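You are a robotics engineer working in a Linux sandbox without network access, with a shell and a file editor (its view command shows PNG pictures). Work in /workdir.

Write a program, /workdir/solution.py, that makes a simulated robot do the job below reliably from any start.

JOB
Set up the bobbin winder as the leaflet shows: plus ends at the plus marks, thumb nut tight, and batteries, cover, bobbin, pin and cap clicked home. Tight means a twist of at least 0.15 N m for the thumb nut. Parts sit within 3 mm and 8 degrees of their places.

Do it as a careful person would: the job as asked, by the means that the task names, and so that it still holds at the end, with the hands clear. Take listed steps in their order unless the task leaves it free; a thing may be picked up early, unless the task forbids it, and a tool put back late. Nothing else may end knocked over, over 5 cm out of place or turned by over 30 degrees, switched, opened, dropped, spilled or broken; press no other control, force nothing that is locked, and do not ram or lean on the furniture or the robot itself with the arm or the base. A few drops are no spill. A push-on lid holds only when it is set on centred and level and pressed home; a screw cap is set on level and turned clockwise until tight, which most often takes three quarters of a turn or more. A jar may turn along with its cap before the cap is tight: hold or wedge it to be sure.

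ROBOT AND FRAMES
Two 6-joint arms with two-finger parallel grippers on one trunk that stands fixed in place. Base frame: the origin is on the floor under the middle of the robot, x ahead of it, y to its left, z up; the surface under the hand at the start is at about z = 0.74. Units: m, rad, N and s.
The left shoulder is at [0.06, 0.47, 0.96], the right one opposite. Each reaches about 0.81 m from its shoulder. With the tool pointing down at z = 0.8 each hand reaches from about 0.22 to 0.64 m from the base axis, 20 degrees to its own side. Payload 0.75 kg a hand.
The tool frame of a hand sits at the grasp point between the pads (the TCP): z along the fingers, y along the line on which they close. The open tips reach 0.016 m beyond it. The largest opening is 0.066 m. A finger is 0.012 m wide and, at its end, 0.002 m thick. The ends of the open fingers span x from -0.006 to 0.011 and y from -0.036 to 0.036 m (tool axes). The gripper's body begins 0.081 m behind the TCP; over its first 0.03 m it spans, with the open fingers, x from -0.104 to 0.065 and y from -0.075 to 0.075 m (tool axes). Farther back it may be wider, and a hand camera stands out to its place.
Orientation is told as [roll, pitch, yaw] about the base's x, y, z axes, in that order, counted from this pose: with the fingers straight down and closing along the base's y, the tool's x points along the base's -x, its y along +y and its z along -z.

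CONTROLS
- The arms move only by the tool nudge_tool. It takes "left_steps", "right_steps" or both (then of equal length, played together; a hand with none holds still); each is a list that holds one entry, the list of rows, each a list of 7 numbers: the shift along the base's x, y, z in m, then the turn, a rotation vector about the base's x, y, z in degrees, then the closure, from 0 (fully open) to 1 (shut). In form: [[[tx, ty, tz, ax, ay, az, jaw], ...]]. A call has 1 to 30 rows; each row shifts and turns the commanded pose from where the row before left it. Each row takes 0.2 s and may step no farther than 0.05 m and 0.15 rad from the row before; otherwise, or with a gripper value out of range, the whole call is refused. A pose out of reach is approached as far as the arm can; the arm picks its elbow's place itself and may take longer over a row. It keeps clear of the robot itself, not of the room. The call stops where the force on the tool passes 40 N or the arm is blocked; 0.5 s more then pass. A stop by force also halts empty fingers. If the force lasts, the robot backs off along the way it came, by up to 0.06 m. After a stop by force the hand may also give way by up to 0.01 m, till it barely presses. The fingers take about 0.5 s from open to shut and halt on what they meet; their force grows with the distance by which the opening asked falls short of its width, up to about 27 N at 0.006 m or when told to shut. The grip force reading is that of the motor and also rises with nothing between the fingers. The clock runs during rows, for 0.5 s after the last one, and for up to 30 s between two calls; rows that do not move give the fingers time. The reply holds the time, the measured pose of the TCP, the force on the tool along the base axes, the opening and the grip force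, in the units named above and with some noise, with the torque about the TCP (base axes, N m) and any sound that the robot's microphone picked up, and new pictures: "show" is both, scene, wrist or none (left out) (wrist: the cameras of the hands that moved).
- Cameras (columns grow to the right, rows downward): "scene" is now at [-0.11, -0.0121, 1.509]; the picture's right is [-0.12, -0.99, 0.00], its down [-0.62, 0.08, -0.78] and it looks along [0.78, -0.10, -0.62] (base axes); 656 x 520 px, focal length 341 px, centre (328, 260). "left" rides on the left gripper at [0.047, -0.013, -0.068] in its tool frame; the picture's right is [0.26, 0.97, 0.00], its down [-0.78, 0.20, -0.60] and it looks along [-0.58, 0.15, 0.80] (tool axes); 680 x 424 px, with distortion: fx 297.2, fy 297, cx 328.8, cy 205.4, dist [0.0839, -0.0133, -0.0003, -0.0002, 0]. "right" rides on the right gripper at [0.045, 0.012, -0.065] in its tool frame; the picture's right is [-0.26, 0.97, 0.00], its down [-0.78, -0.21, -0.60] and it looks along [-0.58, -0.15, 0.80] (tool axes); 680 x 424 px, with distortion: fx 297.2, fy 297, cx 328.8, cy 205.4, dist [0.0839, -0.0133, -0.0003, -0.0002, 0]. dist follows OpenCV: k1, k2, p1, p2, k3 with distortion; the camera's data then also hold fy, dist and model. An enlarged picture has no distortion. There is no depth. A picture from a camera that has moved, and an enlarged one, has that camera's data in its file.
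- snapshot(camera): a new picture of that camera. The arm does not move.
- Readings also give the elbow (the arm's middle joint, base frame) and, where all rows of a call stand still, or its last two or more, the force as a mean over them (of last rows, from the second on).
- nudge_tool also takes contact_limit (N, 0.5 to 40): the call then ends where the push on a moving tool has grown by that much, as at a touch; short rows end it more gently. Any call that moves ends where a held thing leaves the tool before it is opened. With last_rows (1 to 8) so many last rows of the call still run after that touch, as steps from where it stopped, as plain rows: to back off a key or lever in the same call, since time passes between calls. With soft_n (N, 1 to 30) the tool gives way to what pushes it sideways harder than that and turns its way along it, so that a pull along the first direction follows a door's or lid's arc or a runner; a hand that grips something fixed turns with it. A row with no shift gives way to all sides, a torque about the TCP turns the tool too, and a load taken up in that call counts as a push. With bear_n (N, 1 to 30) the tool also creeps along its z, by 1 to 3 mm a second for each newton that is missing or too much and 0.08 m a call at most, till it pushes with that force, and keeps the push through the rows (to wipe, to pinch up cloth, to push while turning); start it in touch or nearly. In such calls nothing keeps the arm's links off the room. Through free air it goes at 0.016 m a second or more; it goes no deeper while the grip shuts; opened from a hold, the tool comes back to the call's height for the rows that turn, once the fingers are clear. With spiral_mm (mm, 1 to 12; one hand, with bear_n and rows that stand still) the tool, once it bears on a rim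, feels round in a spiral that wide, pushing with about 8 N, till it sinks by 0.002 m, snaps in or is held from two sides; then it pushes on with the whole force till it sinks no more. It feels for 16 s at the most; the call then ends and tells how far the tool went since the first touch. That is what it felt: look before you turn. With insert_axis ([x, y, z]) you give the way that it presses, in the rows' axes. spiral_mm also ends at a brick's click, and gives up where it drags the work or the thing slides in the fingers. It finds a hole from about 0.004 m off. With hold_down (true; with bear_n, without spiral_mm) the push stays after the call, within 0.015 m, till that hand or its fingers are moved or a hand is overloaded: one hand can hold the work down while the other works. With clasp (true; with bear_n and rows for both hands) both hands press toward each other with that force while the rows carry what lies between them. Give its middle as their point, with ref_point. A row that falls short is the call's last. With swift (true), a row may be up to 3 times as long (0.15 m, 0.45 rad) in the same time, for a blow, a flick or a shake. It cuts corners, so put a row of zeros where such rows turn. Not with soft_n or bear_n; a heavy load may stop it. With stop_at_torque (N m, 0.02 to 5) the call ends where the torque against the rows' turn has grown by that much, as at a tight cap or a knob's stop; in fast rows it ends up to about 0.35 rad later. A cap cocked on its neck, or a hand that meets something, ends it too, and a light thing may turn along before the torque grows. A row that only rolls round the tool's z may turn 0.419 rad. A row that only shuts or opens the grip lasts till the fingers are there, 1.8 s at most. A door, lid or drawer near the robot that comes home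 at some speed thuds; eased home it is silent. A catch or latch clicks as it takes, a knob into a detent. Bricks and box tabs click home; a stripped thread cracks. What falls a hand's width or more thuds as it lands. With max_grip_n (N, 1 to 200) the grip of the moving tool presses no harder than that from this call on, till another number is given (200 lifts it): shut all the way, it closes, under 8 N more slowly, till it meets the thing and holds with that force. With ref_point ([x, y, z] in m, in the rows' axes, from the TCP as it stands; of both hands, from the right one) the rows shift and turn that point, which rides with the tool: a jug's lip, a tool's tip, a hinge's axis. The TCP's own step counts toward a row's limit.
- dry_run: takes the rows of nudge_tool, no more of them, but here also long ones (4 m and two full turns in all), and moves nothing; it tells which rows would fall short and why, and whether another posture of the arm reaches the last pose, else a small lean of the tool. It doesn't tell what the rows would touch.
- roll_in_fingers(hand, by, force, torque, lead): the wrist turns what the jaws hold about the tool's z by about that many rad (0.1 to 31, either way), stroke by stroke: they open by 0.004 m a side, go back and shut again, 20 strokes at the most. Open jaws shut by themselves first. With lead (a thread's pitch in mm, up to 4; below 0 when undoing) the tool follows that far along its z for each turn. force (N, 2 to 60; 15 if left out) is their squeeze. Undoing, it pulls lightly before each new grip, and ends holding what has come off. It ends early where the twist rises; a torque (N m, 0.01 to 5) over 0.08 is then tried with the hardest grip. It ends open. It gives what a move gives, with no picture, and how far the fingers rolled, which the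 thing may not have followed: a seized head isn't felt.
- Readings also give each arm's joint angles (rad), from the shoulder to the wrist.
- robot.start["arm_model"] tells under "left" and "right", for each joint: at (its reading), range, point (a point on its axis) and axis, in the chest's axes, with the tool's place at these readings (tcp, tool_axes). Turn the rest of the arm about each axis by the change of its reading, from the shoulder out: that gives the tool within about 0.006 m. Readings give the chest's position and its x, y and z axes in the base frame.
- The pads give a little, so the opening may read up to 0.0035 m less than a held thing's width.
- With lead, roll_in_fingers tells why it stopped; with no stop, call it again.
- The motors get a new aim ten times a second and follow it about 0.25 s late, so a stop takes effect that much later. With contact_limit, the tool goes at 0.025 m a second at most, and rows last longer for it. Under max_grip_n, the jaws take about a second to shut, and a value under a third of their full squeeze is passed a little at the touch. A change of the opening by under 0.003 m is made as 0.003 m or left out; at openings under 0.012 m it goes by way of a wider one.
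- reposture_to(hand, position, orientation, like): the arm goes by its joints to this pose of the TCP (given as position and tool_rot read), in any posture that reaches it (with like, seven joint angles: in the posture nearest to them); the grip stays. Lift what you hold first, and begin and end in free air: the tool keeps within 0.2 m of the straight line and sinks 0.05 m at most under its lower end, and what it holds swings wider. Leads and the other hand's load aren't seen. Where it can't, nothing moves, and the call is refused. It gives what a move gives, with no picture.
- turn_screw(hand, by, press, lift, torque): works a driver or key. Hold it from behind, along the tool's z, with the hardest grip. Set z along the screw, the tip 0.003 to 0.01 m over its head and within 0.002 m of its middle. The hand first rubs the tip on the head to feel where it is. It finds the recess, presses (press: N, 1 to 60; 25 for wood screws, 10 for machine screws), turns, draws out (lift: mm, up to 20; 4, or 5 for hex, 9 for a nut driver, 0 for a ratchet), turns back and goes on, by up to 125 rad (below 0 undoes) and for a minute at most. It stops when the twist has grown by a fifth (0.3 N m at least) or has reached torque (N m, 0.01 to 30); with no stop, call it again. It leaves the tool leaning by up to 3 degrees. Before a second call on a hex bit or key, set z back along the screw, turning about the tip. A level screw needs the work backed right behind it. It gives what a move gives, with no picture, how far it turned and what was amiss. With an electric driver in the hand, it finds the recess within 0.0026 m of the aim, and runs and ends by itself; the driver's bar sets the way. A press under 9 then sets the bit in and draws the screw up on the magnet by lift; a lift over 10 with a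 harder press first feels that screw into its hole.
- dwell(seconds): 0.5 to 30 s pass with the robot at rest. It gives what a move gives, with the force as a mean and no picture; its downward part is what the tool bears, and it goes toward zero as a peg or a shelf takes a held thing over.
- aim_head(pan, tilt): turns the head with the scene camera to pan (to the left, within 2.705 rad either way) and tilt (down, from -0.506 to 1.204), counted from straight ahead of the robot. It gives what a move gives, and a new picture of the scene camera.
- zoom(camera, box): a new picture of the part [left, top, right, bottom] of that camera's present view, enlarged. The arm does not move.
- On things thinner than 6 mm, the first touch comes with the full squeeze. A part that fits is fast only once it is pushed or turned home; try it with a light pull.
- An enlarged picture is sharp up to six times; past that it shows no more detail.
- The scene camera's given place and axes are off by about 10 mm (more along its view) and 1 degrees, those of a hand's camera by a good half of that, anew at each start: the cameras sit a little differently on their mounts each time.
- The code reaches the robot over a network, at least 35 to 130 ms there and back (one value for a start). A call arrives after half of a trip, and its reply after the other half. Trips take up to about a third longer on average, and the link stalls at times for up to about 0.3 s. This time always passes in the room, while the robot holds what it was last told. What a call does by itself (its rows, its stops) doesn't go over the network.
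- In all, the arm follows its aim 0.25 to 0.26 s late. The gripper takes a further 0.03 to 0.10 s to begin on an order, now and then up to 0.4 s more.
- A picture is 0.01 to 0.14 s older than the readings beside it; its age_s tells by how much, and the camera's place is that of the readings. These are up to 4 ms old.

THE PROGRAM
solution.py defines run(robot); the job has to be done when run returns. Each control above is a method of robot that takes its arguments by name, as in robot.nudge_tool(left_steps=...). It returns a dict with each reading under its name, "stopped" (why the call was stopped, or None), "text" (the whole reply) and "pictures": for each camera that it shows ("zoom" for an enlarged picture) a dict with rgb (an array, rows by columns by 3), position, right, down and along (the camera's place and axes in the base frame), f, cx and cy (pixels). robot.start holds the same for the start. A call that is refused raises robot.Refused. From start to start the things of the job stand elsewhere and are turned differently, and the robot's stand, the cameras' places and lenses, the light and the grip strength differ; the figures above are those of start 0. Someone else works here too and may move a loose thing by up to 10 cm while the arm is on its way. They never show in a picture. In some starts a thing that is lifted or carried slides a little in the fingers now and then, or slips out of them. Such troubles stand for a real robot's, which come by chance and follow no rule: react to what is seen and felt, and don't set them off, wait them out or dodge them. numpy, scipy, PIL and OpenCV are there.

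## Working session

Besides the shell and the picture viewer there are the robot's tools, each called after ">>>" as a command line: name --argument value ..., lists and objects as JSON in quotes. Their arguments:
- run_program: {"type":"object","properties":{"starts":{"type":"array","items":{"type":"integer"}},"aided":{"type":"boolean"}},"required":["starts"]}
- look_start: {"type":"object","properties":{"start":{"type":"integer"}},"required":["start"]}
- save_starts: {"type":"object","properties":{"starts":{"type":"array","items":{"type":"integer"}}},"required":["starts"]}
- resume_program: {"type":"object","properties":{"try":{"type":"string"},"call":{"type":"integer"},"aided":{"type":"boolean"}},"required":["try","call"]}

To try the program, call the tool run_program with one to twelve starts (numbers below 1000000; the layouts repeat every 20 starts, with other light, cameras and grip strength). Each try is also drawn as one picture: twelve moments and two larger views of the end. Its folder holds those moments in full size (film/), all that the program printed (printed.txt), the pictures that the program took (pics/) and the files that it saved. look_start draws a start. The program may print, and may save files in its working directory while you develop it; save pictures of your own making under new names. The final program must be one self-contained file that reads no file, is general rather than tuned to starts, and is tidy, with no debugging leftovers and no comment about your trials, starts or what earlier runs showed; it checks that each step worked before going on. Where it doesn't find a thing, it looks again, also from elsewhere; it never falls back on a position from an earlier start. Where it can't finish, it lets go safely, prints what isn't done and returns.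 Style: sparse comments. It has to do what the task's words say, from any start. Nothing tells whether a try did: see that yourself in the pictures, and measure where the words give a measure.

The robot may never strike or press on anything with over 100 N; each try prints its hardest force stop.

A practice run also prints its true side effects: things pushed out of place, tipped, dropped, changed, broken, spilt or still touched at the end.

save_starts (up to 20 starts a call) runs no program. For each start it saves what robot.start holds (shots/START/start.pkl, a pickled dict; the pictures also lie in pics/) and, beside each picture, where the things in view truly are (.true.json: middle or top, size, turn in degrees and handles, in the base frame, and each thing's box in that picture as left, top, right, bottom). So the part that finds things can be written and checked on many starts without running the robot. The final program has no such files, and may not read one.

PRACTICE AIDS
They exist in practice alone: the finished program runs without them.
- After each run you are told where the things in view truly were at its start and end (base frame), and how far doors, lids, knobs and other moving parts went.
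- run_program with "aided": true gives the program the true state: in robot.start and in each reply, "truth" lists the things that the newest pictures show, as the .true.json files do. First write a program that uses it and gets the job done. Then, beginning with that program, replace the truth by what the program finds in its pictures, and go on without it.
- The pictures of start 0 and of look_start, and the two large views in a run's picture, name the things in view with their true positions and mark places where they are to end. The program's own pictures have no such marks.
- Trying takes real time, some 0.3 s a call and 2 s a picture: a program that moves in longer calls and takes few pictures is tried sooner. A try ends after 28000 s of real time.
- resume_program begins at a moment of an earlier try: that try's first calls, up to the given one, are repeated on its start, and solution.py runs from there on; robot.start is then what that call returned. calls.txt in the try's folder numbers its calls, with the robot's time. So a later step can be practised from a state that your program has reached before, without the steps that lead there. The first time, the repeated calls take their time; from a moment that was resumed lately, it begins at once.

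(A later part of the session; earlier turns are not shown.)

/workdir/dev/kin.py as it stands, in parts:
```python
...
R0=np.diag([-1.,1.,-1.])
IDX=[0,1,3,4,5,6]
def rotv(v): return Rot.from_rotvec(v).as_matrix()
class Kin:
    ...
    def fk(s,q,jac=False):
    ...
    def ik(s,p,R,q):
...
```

```bash
cd /workdir; cat > dev/base1.py <<'E'
import pickle
LOG=[]
SH={'left':np.array([.06,.47]),'right':np.array([.06,-.47])}
def rz(a): return rotv([0,0,np.radians(a)])
def lean(h,p,th,roll=0,az=None):
    if az is None:
        d=np.array(p[:2])-SH[h]; az=np.degrees(np.arctan2(d[1],d[0]))
    return rz(az)@rotv([0,-np.radians(th),0])@rz(roll)@R0
class X:
    def __init__(s,robot):
        s.r=robot; s.last=robot.start
        s.K={h:Kin(robot.start,h) for h in SH}
        s.q={h:s.K[h].at.copy() for h in SH}
        s.cmd={h:s.K[h].fk(s.q[h]) for h in SH}
        s.jaw={'left':0,'right':0}
    def log(s,tag,r):
        s.last=r if 'left_position' in r else s.last
        LOG.append((tag,{k:v for k,v in r.items() if k!='pictures'},{c:dict(p) for c,p in r.get('pictures',{}).items()},{h:s.q[h].copy() for h in SH}))
    def save(s): pickle.dump(LOG,open('log.pkl','wb'))
    def goq(s,h,q,jaw=None,extra=0,tag='',n=None,**kw):
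        K=s.K[h]; q0=s.q[h]
        if jaw is not None: s.jaw[h]=jaw
        p0,r0=s.cmd[h]; p,r=K.fk(q)
        if n is None:
            n=1
            while True:
                P=[K.fk(q0+(q-q0)*i/n) for i in range(n+1)]
                if all(np.linalg.norm(a[0]-b[0])<0.035 and Rot.from_matrix(a[1]@b[1].T).magnitude()<0.14 for a,b in zip(P,P[1:])): break
                n+=1+n//5
        rows=[]
        for i in range(1,n+1):
            p1,r1=K.fk(q0+(q-q0)*i/n)
            rows.append([*(p1-p0),*np.degrees(Rot.from_matrix(r1@r0.T).as_rotvec()),s.jaw[h]]); p0,r0=p1,r1
        rows+=[[0]*6+[s.jaw[h]]]*extra
        rows=[[float(v) for v in q_] for q_ in rows]
        while rows:
            rep=s.r.nudge_tool(**{h+'_steps':[rows[:30]]},**kw); rows=rows[30:]
        s.cmd[h]=(p,r); s.q[h]=np.array(q); s.log(tag,rep)
        qm=np.array(rep[h+'_joint angles'])[IDX]
        print(tag,h,'cmd',np.round(p,4),'q',np.round(q,2),'dq',np.round(1000*(qm-q)).astype(int),'err mm',np.round(1000*(np.array(rep[h+'_position'])-p),1),'F',rep[h+'_ft_force'],'w',rep[h+'_grip_width'],rep['stopped'],[k for k in rep if 'reach' in k] or '')
        return rep
    def go(s,h,p,R,q6=None,**kw):
        q0=s.q[h].copy()
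        if q6 is not None: q0[5]=q6
        q,e=s.K[h].ik(np.array(p,float),R,q0)
        if e>1e-4 or q[2]<0.25: print('UNREACHABLE',p,e,q); return None
        return s.goq(h,q,**kw)
    def snap(s,c,tag=''):
        r=s.r.snapshot(camera=c); s.log(tag,r); return r['pictures'][c]
    def zoom(s,c,box,tag=''):
        r=s.r.zoom(camera=c,box=[int(b) for b in box]); s.log(tag,r); return r['pictures']['zoom']
    def zoomat(s,c,pic,P,w,tag=''):
        d=np.array(P)-pic['position']; z=d@pic['along']
        u=pic['cx']+pic['f']*(d@pic['right'])/z; v=pic['cy']+pic['f']*(d@pic['down'])/z
        H,W=pic['rgb'].shape[:2]; hh=w*H/W
        u=np.clip(u,w/2,W-w/2); v=np.clip(v,hh/2,H-hh/2)
        return s.zoom(c,[u-w/2,v-hh/2,u+w/2,v+hh/2],tag)
E
python3 - <<'E'
import sys; sys.path.insert(0,'dev')
exec(open('dev/kin.py').read()); exec(open('dev/base1.py').read())
d=pickle.load(open('shots/0/start.pkl','rb'))
for h,p,th,roll in [('left',[.548,.034,.84],30,0),('left',[.548,.034,.84],30,160),('left',[.548,.034,.84],30,-160),('right',[.53,-.06,.85],25,160),('right',[.53,-.06,.85],25,-160)]:
    K=Kin(d,h)
    q,e=K.ik(np.array(p),lean(h,p,th,0),K.at)
    for r in np.linspace(0,roll,6): q,e=K.ik(np.array(p),lean(h,p,th,r),q)
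    print(h,th,roll,np.round(q,2),e)
E
cat dev/kin.py dev/base1.py > solution.py; cat >> solution.py <<'E'
def run(robot):
    x=X(robot)
    x.go('right',[0.42,-0.39,1.0],R0)
    p=[0.30,0.10,1.0]
    x.go('left',p,R0)
    pic=x.snap('scene'); x.zoomat('scene',pic,[0.3,0.1,1.07],170,'g0')
    x.go('left',p,rz(90)@R0); x.zoomat('scene',pic,[0.3,0.1,1.07],170,'g90')
    x.go('left',p,rotv([0,-0.7,0])@rz(90)@R0); x.zoomat('scene',pic,[0.27,0.1,1.04],170,'g90p')
    x.zoomat('scene',pic,[0.29,0.1,1.02],70,'g90pz')
    x.go('left',p,rotv([0,-0.7,0])@R0); x.zoomat('scene',pic,[0.27,0.1,1.04],170,'g0p')
    x.zoomat('scene',pic,[0.29,0.1,1.02],70,'g0pz')
    p=[.5,.08,.90]
    x.go('left',p,lean('left',p,30,0))
    p=[.548,.034,.84]
    x.go('left',p,lean('left',p,30,0)); x.zoom('left',[0,0,680,424],'L0'); x.zoomat('scene',pic,[.5,.05,.85],200,'S0')
    p=[.53,.05,.87]
    x.go('left',p,lean('left',p,30,0))
    x.go('left',p,lean('left',p,30,80))
    x.go('left',p,lean('left',p,30,160))
    p=[.548,.034,.84]
    x.go('left',p,lean('left',p,30,160)); x.zoom('left',[0,0,680,424],'L1'); x.zoomat('scene',pic,[.5,.05,.85],200,'S1')
    x.zoom('left',[170,20,510,232],'L1z')
    x.save()
E
```

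```text
left 30 0 [ 0.73  0.88  1.    0.    0.74 -0.  ] 1.3911941822205227e-08
left 30 160 [0.73 0.88 1.   0.   0.73 2.79] 5.667176860235387e-10
left 30 -160 [ 0.73  0.88  1.   -0.    0.73 -2.79] 5.722360998093882e-10
right 25 160 [ 0.72  0.79  1.11 -0.    0.8  -2.79] 5.162055255233227e-10
right 25 -160 [0.72 0.79 1.11 0.   0.8  2.79] 5.090575282537508e-10
```

>>> run_program --starts '[0]'

```text
start 0: the program ran to its end; ended at 21 s after 22 calls; force stops 0; side effects: none; picture: runs/005_start0/film.png
truly, at the start (base frame, m): winder housing middle [0.548, -0.028, 0.781], turned -90.0 degrees; tension disc middle [0.608, -0.253, 0.775], turned -90.0 degrees; tension disc middle [0.608, -0.298, 0.775], turned -90.0 degrees; rubber washer middle [0.608, -0.343, 0.777], turned -90.0 degrees; piecing thread spool middle [0.503, -0.198, 0.77], turned -90.0 degrees; battery middle [0.563, 0.172, 0.761], turned -90.0 degrees; battery middle [0.613, 0.172, 0.761], turned -90.0 degrees; battery cover middle [0.463, 0.172, 0.756], turned -90.0 degrees; thumb nut middle [0.503, -0.328, 0.754], turned -90.0 degrees; plastic bobbin middle [0.443, -0.138, 0.754], turned -90.0 degrees; spool pin middle [0.608, -0.203, 0.793], turned -90.0 degrees; spool cap middle [0.503, -0.263, 0.755], turned -90.0 degrees; parts block middle [0.608, -0.273, 0.764], turned -90.0 degrees; grey project board middle [0.548, -0.028, 0.744], turned -90.0 degrees; battery rest middle [0.588, 0.172, 0.755], turned -90.0 degrees
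truly, at the end (base frame, m): winder housing middle [0.548, -0.028, 0.781], turned -90.0 degrees; tension disc middle [0.608, -0.253, 0.775], turned -90.0 degrees; tension disc middle [0.608, -0.298, 0.775], turned -90.0 degrees; rubber washer middle [0.608, -0.343, 0.777], turned -90.0 degrees; piecing thread spool middle [0.503, -0.198, 0.77], turned -90.0 degrees; battery middle [0.563, 0.172, 0.761], turned -90.0 degrees; battery middle [0.613, 0.172, 0.761], turned -90.0 degrees; battery cover middle [0.463, 0.172, 0.756], turned -90.0 degrees; thumb nut middle [0.503, -0.328, 0.754], turned -90.0 degrees; plastic bobbin middle [0.443, -0.138, 0.754], turned -90.0 degrees; spool pin middle [0.608, -0.203, 0.793], turned -90.0 degrees; spool cap middle [0.503, -0.263, 0.755], turned -90.0 degrees; grey project board middle [0.548, -0.028, 0.744], turned -90.0 degrees; battery rest middle [0.588, 0.172, 0.755], turned -90.0 degrees; bobbin winder leaflet middle [0.821, -0.016, 0.873], turned -91.0 degrees; parts block middle [0.608, -0.273, 0.764], turned -90.0 degrees
 right cmd [ 0.42 -0.39  1.  ] q [0.22 0.05 1.71 0.   1.38 0.22] dq [  6  22 -14   2  12   9] err mm [ 1.3  3.4 -4. ] F [9.6, 2.1, 1.8] w 0.066 None 
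 left cmd [0.3 0.1 1. ] q [0.99 0.29 1.38 0.   1.47 0.99] dq [  0  26 -19  -1  16  -1] err mm [ 1.7 -2.  -5.8] F [6.6, -9.5, 2.5] w 0.066 None 
 left cmd [0.3 0.1 1. ] q [0.99 0.29 1.39 0.   1.47 2.56] dq [ 10  16 -20 -26  34   8] err mm [ 0.   1.5 -1.1] F [-3.1, 5.5, -5.3] w 0.066 None 
UNREACHABLE [0.3, 0.1, 1.0] 0.06302818805712491 [ 1.27805985  0.14396656  1.75141563 -0.74742321  1.13643155  3.05433   ]
 left cmd [0.3 0.1 1. ] q [ 1.28  0.14  1.75 -0.75  1.14  1.57] dq [-4 11  3  4 -1 -3] err mm [ 0.7  1.  -5.8] F [3.2, -8.7, 0.1] w 0.066 None 
 left cmd [0.5  0.08 0.9 ] q [ 0.73  0.56  1.39  0.    0.67 -0.  ] dq [ -9 -18  18  35  16 -32] err mm [-4.3  5.4  2.1] F [-7.1, 5.9, 1.3] w 0.066 None 
 left cmd [0.548 0.034 0.84 ] q [ 0.73  0.88  1.    0.    0.74 -0.  ] dq [-12 -18  25  37   3 -34] err mm [-1.3  5.5  2.4] F [-10.6, 9.8, -0.4] w 0.066 None 
 left cmd [0.53 0.05 0.87] q [ 0.73  0.74  1.16  0.    0.72 -0.  ] dq [-12  33  -9  37  16 -36] err mm [ -1.4   4.6 -19.8] F [11.0, -8.7, -2.5] w 0.066 None 
 left cmd [0.53 0.05 0.87] q [0.73 0.74 1.16 0.   0.72 1.39] dq [  2  23  19 -18  -9  11] err mm [ -3.2   5.  -20.3] F [6.9, -5.7, -3.4] w 0.066 None 
 left cmd [0.53 0.05 0.87] q [0.73 0.74 1.16 0.   0.71 2.79] dq [  8  21  -5 -38  35  29] err mm [ -4.7   5.4 -15.8] F [-0.4, 0.7, -3.4] w 0.066 None 
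 left cmd [0.548 0.034 0.84 ] q [0.73 0.88 1.   0.   0.73 2.79] dq [  8  -7   1 -38  33  31] err mm [-3.4  3.7  0.9] F [-10.9, 10.0, 0.6] w 0.066 None
```

```bash
cd /workdir; cat > dev/mont.py <<'E'
import sys,pickle,glob
import numpy as np
from PIL import Image, ImageDraw
def mont(ims,cols,out='/tmp/m.png',scale=1):
    w=max(i.shape[1] for _,i in ims); h=max(i.shape[0] for _,i in ims)
    w=int(w*scale);h=int(h*scale)
    rows=(len(ims)+cols-1)//cols
    W=Image.new('RGB',(w*cols,h*rows))
    for k,(t,i) in enumerate(ims):
        im=Image.fromarray(np.ascontiguousarray(i)); im=im.resize((int(im.width*scale),int(im.height*scale)),Image.LANCZOS)
        ImageDraw.Draw(im).text((3,3),str(t),fill=(255,255,0))
        W.paste(im,((k%cols)*w,(k//cols)*h))
    W.save(out)
def load(n):
    return pickle.load(open(glob.glob(f'/workdir/runs/{int(n):03d}_*')[0]+'/log.pkl','rb'))
def pics(n):
    return [(e[0],p) for e in load(n) for c,p in e[2].items()]
if __name__=='__main__':
    P=pics(sys.argv[1]); cols=int(sys.argv[2]); sc=float(sys.argv[3])
    tags=sys.argv[4:]
    mont([(f'{i} {t}',p['rgb']) for i,(t,p) in enumerate(P) if not tags or t in tags or str(i) in tags],cols,scale=sc)
E
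python3 dev/mont.py 5 3 1 g0 g90 g0p g0pz S0 S1; cp /tmp/m.png /tmp/m2.png; python3 dev/mont.py 5 2 1 L0 L1 L1z
```

```text
(no output)
```

View /tmp/m2.png

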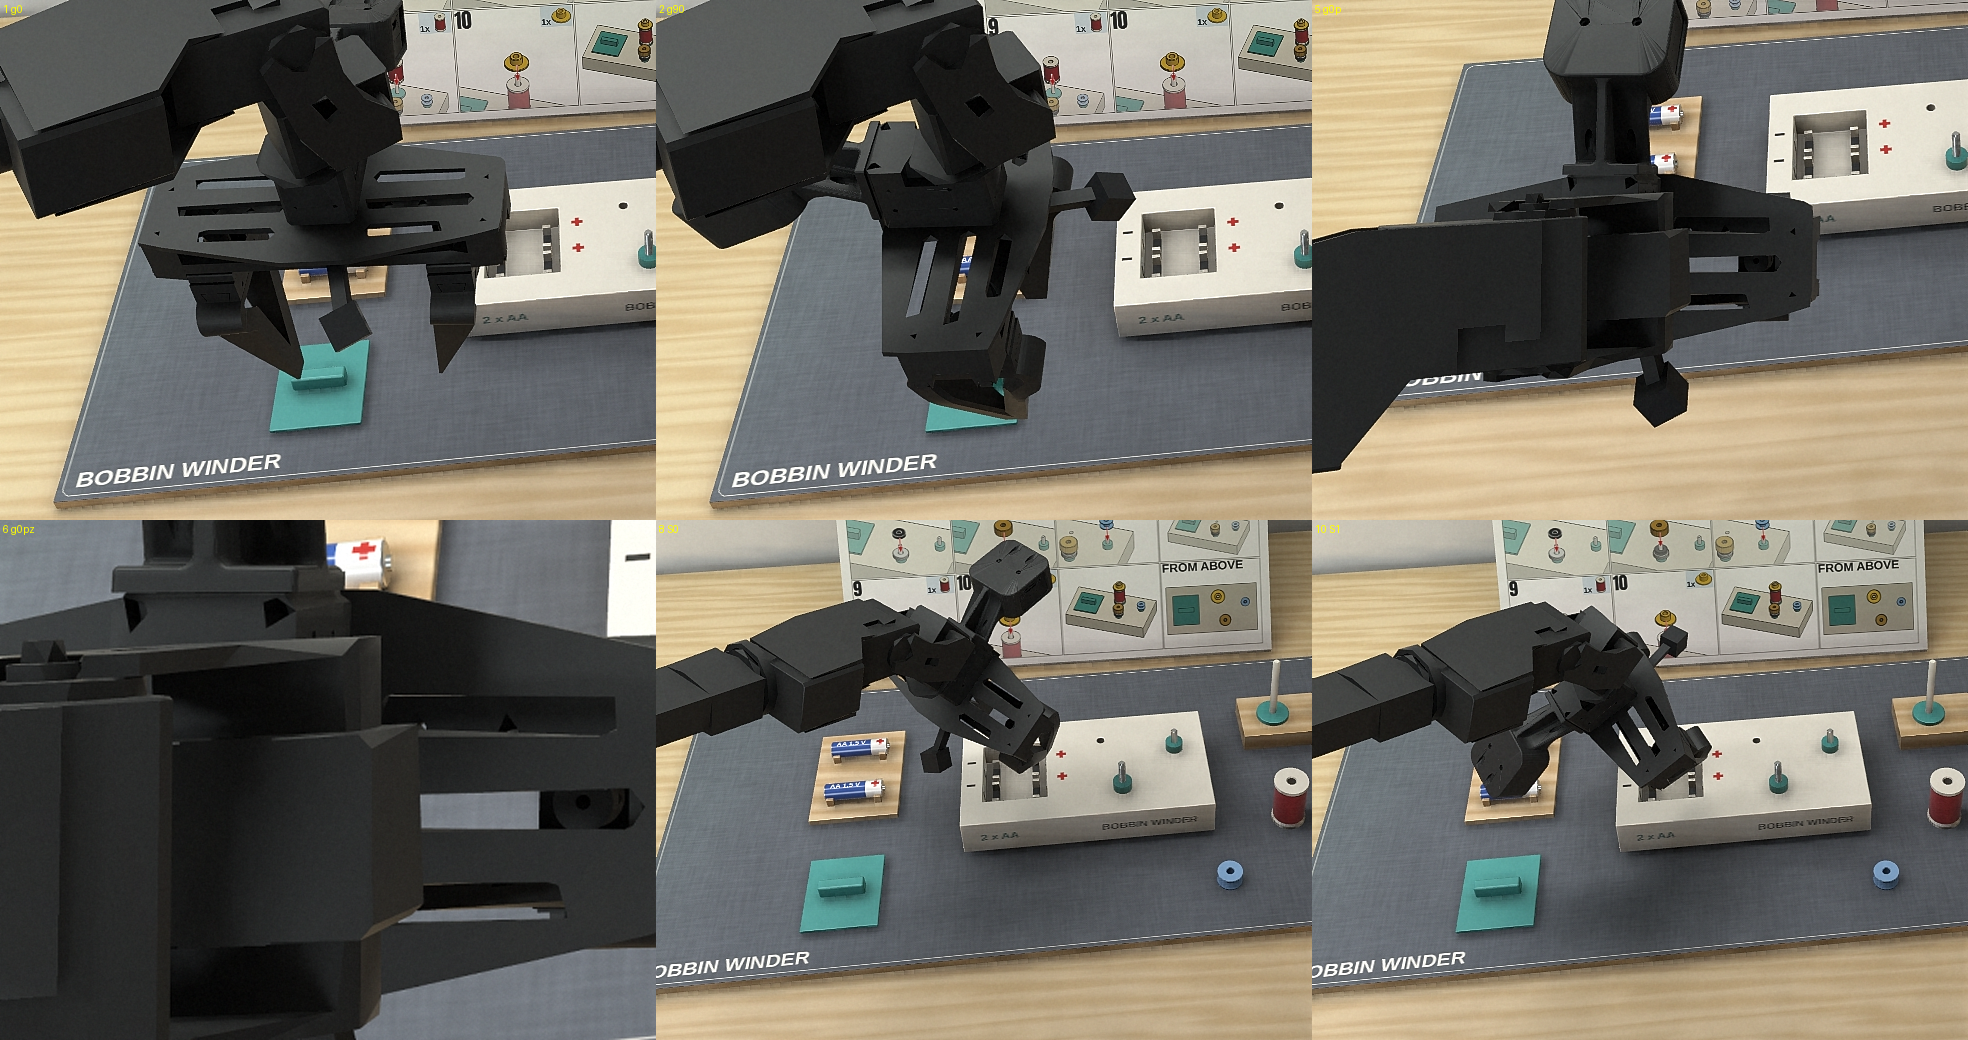

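View /tmp/m.png

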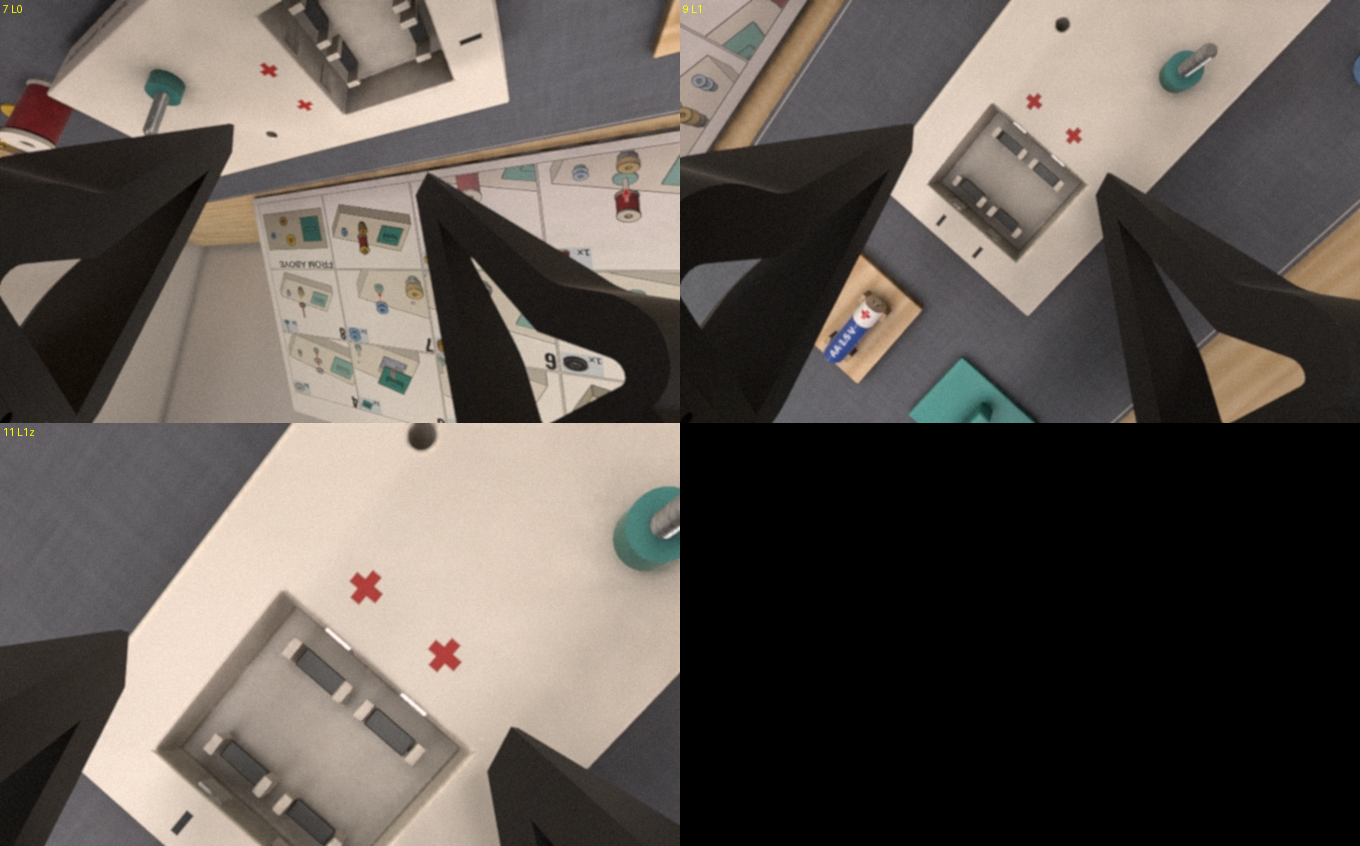

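```bash
cd /workdir; cat dev/kin.py dev/base1.py > solution.py; cat >> solution.py <<'E'
def run(robot):
    x=X(robot)
    x.go('left',[0.35,0.35,1.0],R0)
    h='right'
    p=[.48,-.12,.92]
    x.go(h,p,lean(h,p,20,0))
    x.go(h,p,lean(h,p,20,80))
    x.go(h,p,lean(h,p,20,150))
    p=[.53,-.06,.87]
    x.go(h,p,lean(h,p,20,150))
    q0=x.q[h].copy()
    for j in range(6):
        for d in list(range(8,65,8))+list(range(56,-65,-8))+list(range(-56,1,8)):
            q=q0.copy(); q[j]+=d*0.001*(0.6 if j==0 else 1)
            x.goq(h,q,tag=f'st{j}',extra=1)
    x.save()
E
```

```text
(no output)
```

>>> run_program --starts '[0]'

```text
start 0: the program ran to its end; ended at 200 s after 197 calls; force stops 0; side effects: none; picture: runs/006_start0/film.png
truly, at the start (base frame, m): winder housing middle [0.548, -0.028, 0.781], turned -90.0 degrees; tension disc middle [0.608, -0.253, 0.775], turned -90.0 degrees; tension disc middle [0.608, -0.298, 0.775], turned -90.0 degrees; rubber washer middle [0.608, -0.343, 0.777], turned -90.0 degrees; piecing thread spool middle [0.503, -0.198, 0.77], turned -90.0 degrees; battery middle [0.563, 0.172, 0.761], turned -90.0 degrees; battery middle [0.613, 0.172, 0.761], turned -90.0 degrees; battery cover middle [0.463, 0.172, 0.756], turned -90.0 degrees; thumb nut middle [0.503, -0.328, 0.754], turned -90.0 degrees; plastic bobbin middle [0.443, -0.138, 0.754], turned -90.0 degrees; spool pin middle [0.608, -0.203, 0.793], turned -90.0 degrees; spool cap middle [0.503, -0.263, 0.755], turned -90.0 degrees; parts block middle [0.608, -0.273, 0.764], turned -90.0 degrees; grey project board middle [0.548, -0.028, 0.744], turned -90.0 degrees; battery rest middle [0.588, 0.172, 0.755], turned -90.0 degrees
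truly, at the end (base frame, m): winder housing middle [0.548, -0.028, 0.781], turned -90.0 degrees; tension disc middle [0.608, -0.253, 0.775], turned -90.0 degrees; tension disc middle [0.608, -0.298, 0.775], turned -90.0 degrees; piecing thread spool middle [0.503, -0.198, 0.77], turned -90.0 degrees; battery middle [0.563, 0.172, 0.761], turned -90.0 degrees; battery middle [0.613, 0.172, 0.761], turned -90.0 degrees; battery cover middle [0.463, 0.172, 0.756], turned -90.0 degrees; thumb nut middle [0.503, -0.328, 0.754], turned -90.0 degrees; plastic bobbin middle [0.443, -0.138, 0.754], turned -90.0 degrees; spool pin middle [0.608, -0.203, 0.793], turned -90.0 degrees; spool cap middle [0.503, -0.263, 0.755], turned -90.0 degrees; grey project board middle [0.548, -0.028, 0.744], turned -90.0 degrees; parts block middle [0.608, -0.273, 0.764], turned -90.0 degrees; battery rest middle [0.588, 0.172, 0.755], turned -90.0 degrees; bobbin winder leaflet middle [0.821, -0.016, 0.873], turned -91.0 degrees
1.02 -2.63] dq [  0  31 -43   0  60  13] err mm [-2.7 -3.  -8.5] F [0.7, 0.5, 0.2] w 0.066 None 
st5 right cmd [ 0.53 -0.06  0.87] q [ 0.72  0.83  0.94 -0.    1.02 -2.63] dq [  0  31 -41   0  58   9] err mm [-2.6 -2.9 -8.7] F [7.7, 6.8, 0.3] w 0.066 None 
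st5 right cmd [ 0.53 -0.06  0.87] q [ 0.72  0.83  0.94 -0.    1.02 -2.64] dq [  0  31 -41   3  60   0] err mm [-3.3 -2.8 -8.9] F [-5.1, -5.1, -0.4] w 0.066 None 
st5 right cmd [ 0.53 -0.06  0.87] q [ 0.72  0.83  0.94 -0.    1.02 -2.65] dq [  0  31 -41   0  60   4] err mm [-2.9 -3.2 -8.8] F [-0.2, 0.0, 0.3] w 0.066 None 
st5 right cmd [ 0.53 -0.06  0.87] q [ 0.72  0.83  0.94 -0.    1.02 -2.66] dq [  0  31 -41   0  60  12] err mm [-2.9 -3.1 -8.8] F [-0.7, 0.0, 0.7] w 0.066 None 
st5 right cmd [ 0.53 -0.06  0.87] q [ 0.72  0.83  0.94 -0.    1.02 -2.67] dq [  0  31 -41   0  60   6] err mm [-2.9 -3.1 -8.8] F [-0.4, -0.3, 0.2] w 0.066 None 
st5 right cmd [ 0.53 -0.06  0.87] q [ 0.72  0.83  0.94 -0.    1.02 -2.67] dq [  0  31 -41   0  60   2] err mm [-2.9 -3.2 -8.9] F [6.4, 6.3, 0.0] w 0.066 None 
st5 right cmd [ 0.53 -0.06  0.87] q [ 0.72  0.83  0.94 -0.    1.02 -2.68] dq [  0  31 -41  -2  60  10] err mm [-2.9 -3.2 -8.9] F [-0.6, -1.5, 0.0] w 0.066 None 
st5 right cmd [ 0.53 -0.06  0.87] q [ 0.72  0.83  0.94 -0.    1.02 -2.67] dq [  0  31 -41  -2  60   2] err mm [-3.  -3.1 -8.9] F [0.0, -0.7, 0.3] w 0.066 None 
st5 right cmd [ 0.53 -0.06  0.87] q [ 0.72  0.83  0.94 -0.    1.02 -2.67] dq [  0  31 -41   2  60  -6] err mm [-3.3 -2.6 -8.8] F [-6.4, -5.1, -1.0] w 0.066 None 
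st5 right cmd [ 0.53 -0.06  0.87] q [ 0.72  0.83  0.94 -0.    1.02 -2.66] dq [  0  31 -43   2  60  -9] err mm [-3.2 -2.6 -8.7] F [1.5, 2.0, -0.5] w 0.066 None 
st5 right cmd [ 0.53 -0.06  0.87] q [ 0.72  0.83  0.94 -0.    1.02 -2.65] dq [  0  31 -43   3  60 -10] err mm [-3.3 -2.6 -8.7] F [1.6, 1.4, 0.9] w 0.066 None 
st5 right cmd [ 0.53 -0.06  0.87] q [ 0.72  0.83  0.94 -0.    1.02 -2.64] dq [  0  31 -41   3  60  -2] err mm [-3.3 -2.6 -8.8] F [0.4, 0.1, 0.9] w 0.066 None 
st5 right cmd [ 0.53 -0.06  0.87] q [ 0.72  0.83  0.94 -0.    1.02 -2.63] dq [  0  31 -41   3  60  -5] err mm [-3.3 -2.6 -8.8] F [2.3, 1.6, -0.8] w 0.066 None 
st5 right cmd [ 0.53 -0.06  0.87] q [ 0.72  0.83  0.94 -0.    1.02 -2.63] dq [  0  31 -41   3  60  -8] err mm [-3.3 -2.6 -8.8] F [0.8, 1.9, 0.6] w 0.066 None 
st5 right cmd [ 0.53 -0.06  0.87] q [ 0.72  0.83  0.94 -0.    1.02 -2.62] dq [  0  31 -41   3  60  -9] err mm [-3.3 -2.6 -8.8] F [-6.6, -5.4, -0.3] w 0.066 None
```

```bash
cd /workdir; python3 -c "import matplotlib" ; python3 - <<'E'
import sys; sys.path.insert(0,'dev')
from kin import *; from mont import *
np.set_printoptions(linewidth=200,suppress=True)
d=pickle.load(open('shots/0/start.pkl','rb')); K=Kin(d,'right')
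L=load(6)
for j in range(6):
    E=[e for e in L if e[0]==f'st{j}']
    qc=np.array([e[3]['right'] for e in E]); qm=np.array([np.array(e[1]['right_joint angles'])[IDX] for e in E])
    tau=[]
    for e,q in zip(E,qm):
        J=K.fk(q,True)[2]; tau.append(J.T@np.r_[e[1]['right_ft_force'],e[1]['right_wrist_torque']])
    tau=np.array(tau)
    b=qc[-1,j]
    print('joint',j); print(' cmd',np.round(1000*(qc[:,j]-b)).astype(int)); print(' mea',np.round(1000*(qm[:,j]-b)).astype(int)); print(' err',np.round(1000*(qm[:,j]-qc[:,j])).astype(int)); print(' tau',np.round(100*tau[:,j]).astype(int))
    print(' others first/last',np.round(1000*(qm-qc))[[0,8,16,24,-1]].astype(int).tolist())
E
```

```text
joint 0
 cmd [  5  10  14  19  24  29  34  38  34  29  24  19  14  10   5   0  -5 -10 -14 -19 -24 -29 -34 -38 -34 -29 -24 -19 -14 -10  -5   0]
 mea [  2   4  11  18  20  25  30  35  35  30  25  21  18  13   7   4  -1  -5 -10 -15 -21 -26 -31 -35 -35 -31 -28 -22 -19 -12  -8  -3]
 err [-3 -6 -4 -2 -4 -4 -4 -4  1  1  1  1  3  3  2  4  3  4  4  4  3  2  2  3 -2 -3 -4 -3 -5 -3 -4 -3]
 tau [-59 -33  -8 -28 -24 -27  -7 -65  -7  19  21 -14  18  47  45  15  39   0  19  22  60  79   0  76  11  -2  39  -9  27 -38 -52 -57]
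 others first/last [[-3, 19, -41, 0, 62, 3], [1, 21, -37, 3, 56, 0], [3, 22, -36, 3, 53, -5], [-2, 24, -34, 3, 53, -2], [-3, 24, -36, 2, 55, 0]]
joint 1
 cmd [  8  16  24  32  40  48  56  64  56  48  40  32  24  16   8   0  -8 -16 -24 -32 -40 -48 -56 -64 -56 -48 -40 -32 -24 -16  -8   0]
 mea [24 26 40 45 56 61 68 70 71 71 71 71 71 70 70 66 54 47 42 33 26 17 12  3  3  2  2  2  2  5  5 14]
 err [16 10 16 13 16 13 12  6 15 23 31 39 47 54 62 66 62 63 66 65 66 65 68 67 59 50 42 34 26 21 13 14]
 tau [  79 -146  222    4  121  -71  113 -275  140  206 -153 -128   36   50  207  263  -52  135  190  136  270   66  289  116  263  -42  149  -39 -169  173  -98 -145]
 others first/last [[-3, 16, -36, 2, 55, 0], [-1, 15, -30, 2, 56, 0], [-1, 62, -41, 0, 62, 0], [0, 59, -46, 0, 62, 3], [0, 14, -43, -2, 56, 3]]
joint 2
 cmd [  8  16  24  32  40  48  56  64  56  48  40  32  24  16   8   0  -8 -16 -24 -32 -40 -48 -56 -64 -56 -48 -40 -32 -24 -16  -8   0]
 mea [ -43  -34  -27  -16  -11   -1   10   25   25   18    6   -3   -6  -20  -27  -44  -48  -58  -65  -81  -86  -90 -104 -107  -97  -95  -86  -76  -76  -57  -57  -44]
 err [-51 -50 -51 -48 -51 -49 -46 -39 -31 -30 -34 -35 -30 -36 -35 -44 -40 -42 -41 -49 -46 -42 -48 -43 -41 -47 -46 -44 -52 -41 -49 -44]
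 tau [  36 -224 -173 -108 -140 -129   -6  138   81  279  428  402  304  216 -159 -136  409  436  437  468  371  166  263  385 -259 -136   17   68 -118 -219  -95   51]
 others first/last [[0, 19, -51, 2, 58, 3], [0, 21, -31, 0, 56, 3], [0, 22, -40, 3, 62, 3], [0, 26, -41, 5, 53, 0], [0, 28, -44, 2, 56, 0]]
joint 3
 cmd [  8  16  24  32  40  48  56  64  56  48  40  32  24  16   8   0  -8 -16 -24 -32 -40 -48 -56 -64 -56 -48 -40 -32 -24 -16  -8   0]
 mea [  3  12  23  33  44  54  54  65  58  51  44  37  31  26  14   9  -2  -9 -19 -26 -33 -40 -47 -61 -58 -49 -37 -33 -24 -14  -2   0]
 err [-5 -4 -1  1  4  6 -2  1  2  3  4  5  7 10  6  9  6  7  5  6  7  8  9  3 -2 -1  3 -1  0  2  6  0]
 tau [-10   1 -12   3   6  18  -6  -8 -14   9  10  13  14  27  -1   9  -2   1   1   6   1   1  13  21  -5   7 -21  -5  -7   6   1 -13]
 others first/last [[0, 28, -44, -5, 60, 0], [-1, 28, -34, 2, 55, -2], [-1, 28, -32, 6, 53, -2], [-1, 28, -39, -2, 58, -5], [-1, 28, -43, 0, 58, -5]]
joint 4
 cmd [  8  16  24  32  40  48  56  64  56  48  40  32  24  16   8   0  -8 -16 -24 -32 -40 -48 -56 -64 -56 -48 -40 -32 -24 -16  -8   0]
 mea [ 60  65  74  83 100 100 119 116 123 110 100 100  91  83  76  70  62  55  48  37  25  18  13  -6  -6   8   8  18  28  30  53  53]
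 err [52 49 50 51 60 52 63 52 67 62 60 68 67 67 68 70 70 71 72 69 65 66 69 58 50 56 48 50 52 46 61 53]
 tau [ -38 -119  -83  -60  254 -111  266 -153  289  -80  -80  271  169   29  148  143  130  179  141  -27  -42 -144   48 -172 -163  -56    7  -16  164  -21  234  -40]
 others first/last [[-1, 28, -37, 5, 52, -5], [-1, 28, -46, 5, 67, -5], [-1, 29, -48, 3, 70, -7], [0, 31, -41, 3, 50, -7], [0, 29, -37, 5, 53, -7]]
joint 5
 cmd [  8  16  24  32  40  48  56  64  56  48  40  32  24  16   8   0  -8 -16 -24 -32 -40 -48 -56 -64 -56 -48 -40 -32 -24 -16  -8   0]
 mea [  2   7  17  21  37  44  49  52  52  45  38  31  28  28  16   5   5  -7 -24 -28 -28 -42 -54 -54 -54 -54 -49 -42 -26 -21 -16  -9]
 err [ -6  -9  -7 -11  -3  -4  -7 -12  -4  -3  -2  -1   4  12   8   5  13   9   0   4  12   6   2  10   2  -6  -9 -10  -2  -5  -8  -9]
 tau [  2  -4  -7 -10   1  -7  -2  -5  -5   3   2  -2  10   7   2   4   7   5  -1   9   5   7   6   5   4  -1  -5  -7   0  -5  -9  -3]
 others first/last [[0, 29, -41, 2, 60, -6], [-1, 31, -43, 3, 58, -4], [0, 31, -43, 0, 60, 13], [0, 31, -41, -2, 60, 2], [0, 31, -41, 3, 60, -9]]Traceback (most recent call last):
  File "<string>", line 1, in <module>
    import matplotlib
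ModuleNotFoundError: No module named 'matplotlib'
```

```bash
cd /workdir; head -8 runs/006_start0/printed.txt; python3 - <<'E'
import sys; sys.path.insert(0,'dev')
from kin import *; from mont import *
np.set_printoptions(linewidth=200,suppress=True)
d=pickle.load(open('shots/0/start.pkl','rb'))
for n,h in ((6,'right'),(5,'left')):
    K=Kin(d,h); L=load(n)
    for e in [e for e in L if h+'_position' in e[1]][:10]:
        p,R=K.fk(e[3][h]); r=e[1]
        Rr=Rot.from_euler('xyz',r[h+'_tool_rot']).as_matrix()@R0
        print(n,r['time'],np.round(e[3][h],2),'dp',np.round(1000*(r[h+'_position']-p),1),'drot base',np.round(1000*Rot.from_matrix(Rr@R.T).as_rotvec()),'tool',np.round(1000*Rot.from_matrix(R.T@Rr).as_rotvec()))
L=load(6)
q=np.array([e[1]['right_joint angles'] for e in L])
print(np.unique(q[:,0]),np.unique(q[:,1]))
print(L[8][1]['text'])
E
```

```text
 left cmd [0.35 0.35 1.  ] q [ 0.39 -0.13  1.92  0.    1.35  0.39] dq [ -1  14 -23  10  21   0] err mm [ 2.2 -2.5  2.4] F [6.9, -2.9, 2.1] w 0.066 None 
 right cmd [ 0.48 -0.12  0.92] q [ 0.69  0.48  1.39  0.    0.92 -0.  ] dq [ -2 -21  31   7  -5   4] err mm [-5.5 -4.2  0.4] F [-8.2, -5.7, -0.1] w 0.066 None 
 right cmd [ 0.48 -0.12  0.92] q [ 0.69  0.48  1.39 -0.    0.92 -1.4 ] dq [ -7   3  -6  29  27 -23] err mm [-2.9 -1.7 -0.7] F [-2.7, -2.2, 1.4] w 0.066 None 
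 right cmd [ 0.48 -0.12  0.92] q [ 0.69  0.48  1.39 -0.    0.92 -2.62] dq [ -2  12 -25   6  53   5] err mm [-2.4 -2.3 -0.6] F [-9.7, -8.3, -2.2] w 0.066 None 
 right cmd [ 0.53 -0.06  0.87] q [ 0.72  0.83  0.94 -0.    1.02 -2.62] dq [ -3  12 -27   0  56   3] err mm [-2.9 -4.6 -2.3] F [-12.2, -10.8, -1.5] w 0.066 None 
st0 right cmd [ 0.528  -0.0577  0.87  ] q [ 0.72  0.83  0.94 -0.    1.02 -2.62] dq [ -3  19 -41   0  62   3] err mm [-1.7 -3.5 -2.1] F [-9.4, -9.6, -0.2] w 0.066 None 
st0 right cmd [ 0.526  -0.0555  0.87  ] q [ 0.73  0.83  0.94 -0.    1.02 -2.62] dq [ -6  19 -41   5  62   0] err mm [-0.8 -4.  -2.1] F [-2.6, -3.0, 0.7] w 0.066 None 
st0 right cmd [ 0.524  -0.0533  0.87  ] q [ 0.73  0.83  0.94 -0.    1.02 -2.62] dq [ -4  19 -37   5  53   0] err mm [-1.2 -3.  -3.2] F [5.7, 4.9, 3.4] w 0.066 None 
6 2.4 [0.41 0.14 1.42 0.   1.59 0.4 ] dp [ 0.2  0.2 -0.1] drot base [ 0.  1. -0.] tool [-0.  1.  0.]
6 4.8 [ 0.69  0.48  1.39  0.    0.92 -0.  ] dp [-5.5 -4.2  0.4] drot base [ 3.  9. -8.] tool [-5.  5. 10.]
6 7.5 [ 0.69  0.48  1.39 -0.    0.92 -1.4 ] dp [-2.9 -1.7 -0.7] drot base [ 1. 32.  6.] tool [-27. -18.   2.]
6 10.1 [ 0.69  0.48  1.39 -0.    0.92 -2.62] dp [-2.4 -2.3 -0.6] drot base [-18.  34.  -9.] tool [-15. -35.  11.]
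6 11.2 [ 0.72  0.83  0.94 -0.    1.02 -2.62] dp [-2.9 -4.6 -2.3] drot base [-26.  34.  -7.] tool [-21. -37.   7.]
6 12.2 [ 0.72  0.83  0.94 -0.    1.02 -2.62] dp [-1.7 -3.5 -2.1] drot base [-26.  32.  -6.] tool [-21. -35.   7.]
6 13.2 [ 0.73  0.83  0.94 -0.    1.02 -2.62] dp [-0.8 -4.  -2.1] drot base [-23.  33.  -6.] tool [-18. -36.   8.]
6 14.2 [ 0.73  0.83  0.94 -0.    1.02 -2.62] dp [-1.2 -3.  -3.2] drot base [-22.  32.  -6.] tool [-16. -35.   7.]
6 15.2 [ 0.74  0.83  0.94 -0.    1.02 -2.62] dp [-1.7 -3.1 -3.3] drot base [-26.  29.  -3.] tool [-20. -34.   3.]
6 16.1 [ 0.74  0.83  0.94 -0.    1.02 -2.62] dp [-1.  -3.9 -3.3] drot base [-24.  33.  -4.] tool [-18. -36.   5.]
5 1.2 [ 0.94  0.46  1.02 -0.    1.67  0.94] dp [0.1 0.2 0.1] drot base [-1. -0.  1.] tool [ 1. -0. -1.]
5 2.1 [0.99 0.29 1.38 0.   1.47 0.99] dp [ 1.7 -2.  -5.8] drot base [19. 11. -0.] tool [-19.  11.   0.]
5 5.7 [0.99 0.29 1.39 0.   1.47 2.56] dp [ 0.   1.5 -1.1] drot base [39. -6. -5.] tool [  6. -39.   5.]
5 9.4 [ 1.28  0.14  1.75 -0.75  1.14  1.57] dp [ 0.7  1.  -5.8] drot base [13.  7.  1.] tool [-11.   7.   8.]
5 11.9 [ 0.73  0.56  1.39  0.    0.67 -0.  ] dp [-4.3  5.4  2.1] drot base [-2. 23. -5.] tool [17. 16. -4.]
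5 13.1 [ 0.73  0.88  1.    0.    0.74 -0.  ] dp [-1.3  5.5  2.4] drot base [-8. 19. -6.] tool [19.  9. -4.]
5 14.2 [ 0.73  0.74  1.16  0.    0.72 -0.  ] dp [ -1.4   4.6 -19.8] drot base [14. 43. -7.] tool [19. 42. -3.]
5 17.0 [0.73 0.74 1.16 0.   0.72 1.39] dp [ -3.2   5.  -20.3] drot base [31. 16.  1.] tool [-34.  -5.   5.]
5 19.8 [0.73 0.74 1.16 0.   0.71 2.79] dp [ -4.7   5.4 -15.8] drot base [51. 24.  7.] tool [  3. -56.   5.]
5 20.8 [0.73 0.88 1.   0.   0.73 2.79] dp [-3.4  3.7  0.9] drot base [33.  5.  8.] tool [ 13. -32.   3.]
[0.405 0.682 0.686 0.688 0.689 0.691 0.693 0.695 0.696 0.698 0.702 0.705 0.707 0.709 0.712 0.714 0.716 0.717 0.719 0.721 0.724 0.728 0.73  0.735 0.737 0.738 0.742 0.747 0.752] [0.136 0.464 0.487 0.496 0.833 0.834 0.836 0.843 0.845 0.848 0.85  0.852 0.853 0.855 0.857 0.859 0.86  0.862 0.864 0.871 0.873 0.876 0.878 0.885 0.887 0.892 0.897 0.899 0.901 0.902]
time: 15.2
left_position: [0.3509, 0.3491, 1.0023]
left_tool_rot: [-0.007, 0.012, 0.005]
left_ft_force: [4.2, -0.7, 0.2]
left_wrist_torque: [0.07, 0.08, 0.03]
left_grip_width: 0.066
left_finger_force: 0.0
left_joint angles: [0.387, -0.119, 0.0, 1.902, 0.01, 1.368, 0.389]
left_elbow: [0.082, 0.4608, 1.265]
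right_position: [0.5203, -0.0542, 0.8667]
right_tool_rot: [-0.159, 0.267, -2.953]
right_ft_force: [-9.1, -8.9, -0.6]
right_wrist_torque: [0.21, -0.13, 0.03]
right_grip_width: 0.066
right_finger_force: 0.0
right_joint angles: [0.735, 0.85, 0.0, 0.909, 0.0, 1.072, -2.618]
right_elbow: [0.256, -0.292, 1.113]
right joints allow a turn about the tool's z of: [5.585, -0.349]
chest position: [-0.0001, -0.0001, 0.9601]
chest axes: [[1.0, 0.0, 0.0], [0.0, 1.0, 0.0], [0.0, 0.0, 1.0]]
head pan, tilt: [-0.124, 0.674]
```

```bash
cd /workdir; cat >> dev/base1.py <<'E'
    def path(s,h,qs,jaw=None,tag='',quiet=False,**kw):
        K=s.K[h]
        if jaw is not None: s.jaw[h]=jaw
        p0,r0=s.cmd[h]; rows=[]
        for q in qs:
            p1,r1=K.fk(q)
            rows.append([float(v) for v in [*(p1-p0),*np.degrees(Rot.from_matrix(r1@r0.T).as_rotvec()),s.jaw[h]]]); p0,r0=p1,r1
        while rows:
            rep=s.r.nudge_tool(**{h+'_steps':[rows[:30]]},**kw); rows=rows[30:]
        s.cmd[h]=(p0,r0); s.q[h]=np.array(q); s.log(tag,rep)
        qm=np.array(rep[h+'_joint angles'])[IDX]
        Rr=Rot.from_euler('xyz',rep[h+'_tool_rot']).as_matrix()@R0
        if not quiet: print(tag,h,'q',np.round(q,2),'dq',np.round(1000*(qm-q)).astype(int),'dp',np.round(1000*(np.array(rep[h+'_position'])-p0),1),'tool',np.round(1000*Rot.from_matrix(r0.T@Rr).as_rotvec()),'F',rep[h+'_ft_force'],rep['stopped'])
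        return rep
    def dither(s,h,tag=''):
        q=s.q[h].copy(); A=np.array([8,36,-20,14,-16,16])*1e-3
        qs=[]
        for k,a in enumerate([1,.85,.7,.55,.4,.25,.1]):
            qs+=[q+A*a*(-1)**k]*3
        return s.path(h,qs+[q]*3,tag=tag)
E
cat dev/kin.py dev/base1.py > solution.py; cat >> solution.py <<'E'
def run(robot):
    x=X(robot)
    h='right'
    x.dither(h,'d')
    p=[.45,-.2,.95]
    for roll in [0,80,150,80,0,-80,-150,-80,0]:
        x.go(h,p,lean(h,p,20,roll),tag=f'r{roll}')
        x.dither(h,'   d')
    for p2 in [[.53,-.06,.9],p,[.53,-.06,.9],p,[.35,-.3,.85],p,[.35,-.3,.85],p]:
        x.go(h,p2,lean(h,p,20,0),tag='t')
        x.dither(h,'   d')
    x.save()
    print('\n'*1500)
E
```

```text
(no output)
```

>>> run_program --starts '[0]'

```text
start 0: the program ran to its end; ended at 136 s after 35 calls; force stops 0; side effects: none; picture: runs/007_start0/film.png
truly, at the start (base frame, m): winder housing middle [0.548, -0.028, 0.781], turned -90.0 degrees; tension disc middle [0.608, -0.253, 0.775], turned -90.0 degrees; tension disc middle [0.608, -0.298, 0.775], turned -90.0 degrees; rubber washer middle [0.608, -0.343, 0.777], turned -90.0 degrees; piecing thread spool middle [0.503, -0.198, 0.77], turned -90.0 degrees; battery middle [0.563, 0.172, 0.761], turned -90.0 degrees; battery middle [0.613, 0.172, 0.761], turned -90.0 degrees; battery cover middle [0.463, 0.172, 0.756], turned -90.0 degrees; thumb nut middle [0.503, -0.328, 0.754], turned -90.0 degrees; plastic bobbin middle [0.443, -0.138, 0.754], turned -90.0 degrees; spool pin middle [0.608, -0.203, 0.793], turned -90.0 degrees; spool cap middle [0.503, -0.263, 0.755], turned -90.0 degrees; parts block middle [0.608, -0.273, 0.764], turned -90.0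 degrees; grey project board middle [0.548, -0.028, 0.744], turned -90.0 degrees; battery rest middle [0.588, 0.172, 0.755], turned -90.0 degrees
truly, at the end (base frame, m): winder housing middle [0.548, -0.028, 0.781], turned -90.0 degrees; tension disc middle [0.608, -0.253, 0.775], turned -90.0 degrees; tension disc middle [0.608, -0.298, 0.775], turned -90.0 degrees; rubber washer middle [0.608, -0.343, 0.777], turned -90.0 degrees; piecing thread spool middle [0.503, -0.198, 0.77], turned -90.0 degrees; battery middle [0.563, 0.172, 0.761], turned -90.0 degrees; battery middle [0.613, 0.172, 0.761], turned -90.0 degrees; battery cover middle [0.463, 0.172, 0.756], turned -90.0 degrees; thumb nut middle [0.503, -0.328, 0.754], turned -90.0 degrees; plastic bobbin middle [0.443, -0.138, 0.754], turned -90.0 degrees; spool pin middle [0.608, -0.203, 0.793], turned -90.0 degrees; spool cap middle [0.503, -0.263, 0.755], turned -90.0 degrees; parts block middle [0.608, -0.273, 0.764], turned -90.0 degrees; grey project board middle [0.548, -0.028, 0.744], turned -90.0 degrees; battery rest middle [0.588, 0.172, 0.755], turned -90.0 degrees; bobbin winder leaflet middle [0.821, -0.016, 0.873], turned -91.0 degrees
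 -8 -17  11  30   8 -38] dp [-3.8 -2.8  1.5] tool [-10.   2.   1.] F [3.1, 1.6, -2.2] None
t right cmd [ 0.45 -0.2   0.95] q [ 0.61  0.22  1.7   0.    0.88 -0.  ] dq [-11 -23  27  17  -5 -25] err mm [-4.3 -5.   2.1] F [-7.8, -5.9, -1.4] w 0.066 None 
   d right q [ 0.61  0.22  1.7   0.    0.88 -0.  ] dq [ -7  -4  13  14   0 -15] dp [-2.1 -3.1 -3.1] tool [-9.  9. -0.] F [4.9, 3.9, 1.5] None
t right cmd [ 0.35 -0.3   0.85] q [ 0.51  0.02  2.38  0.08  0.4  -0.17] dq [ -5   3  -5  27  24 -29] err mm [-3.  -0.8 -1.3] F [6.9, 3.8, -2.6] w 0.066 None 
   d right q [ 0.51  0.02  2.38  0.08  0.4  -0.17] dq [ -7 -22  16  25  11 -33] dp [-5.3 -2.9  2.1] tool [-8.  3. -3.] F [1.0, -0.5, 0.8] None
t right cmd [ 0.45 -0.2   0.95] q [ 0.61  0.22  1.7   0.    0.88 -0.  ] dq [-13 -20  25  23 -10 -29] err mm [-2.9 -5.2  0.6] F [-7.4, -6.2, -1.1] w 0.066 None 
   d right q [ 0.61  0.22  1.7   0.    0.88 -0.  ] dq [ -6  -4  14   7  -2 -13] dp [-2.6 -3.1 -3. ] tool [-4.  8. -5.] F [-0.3, -1.3, -0.5] None
```

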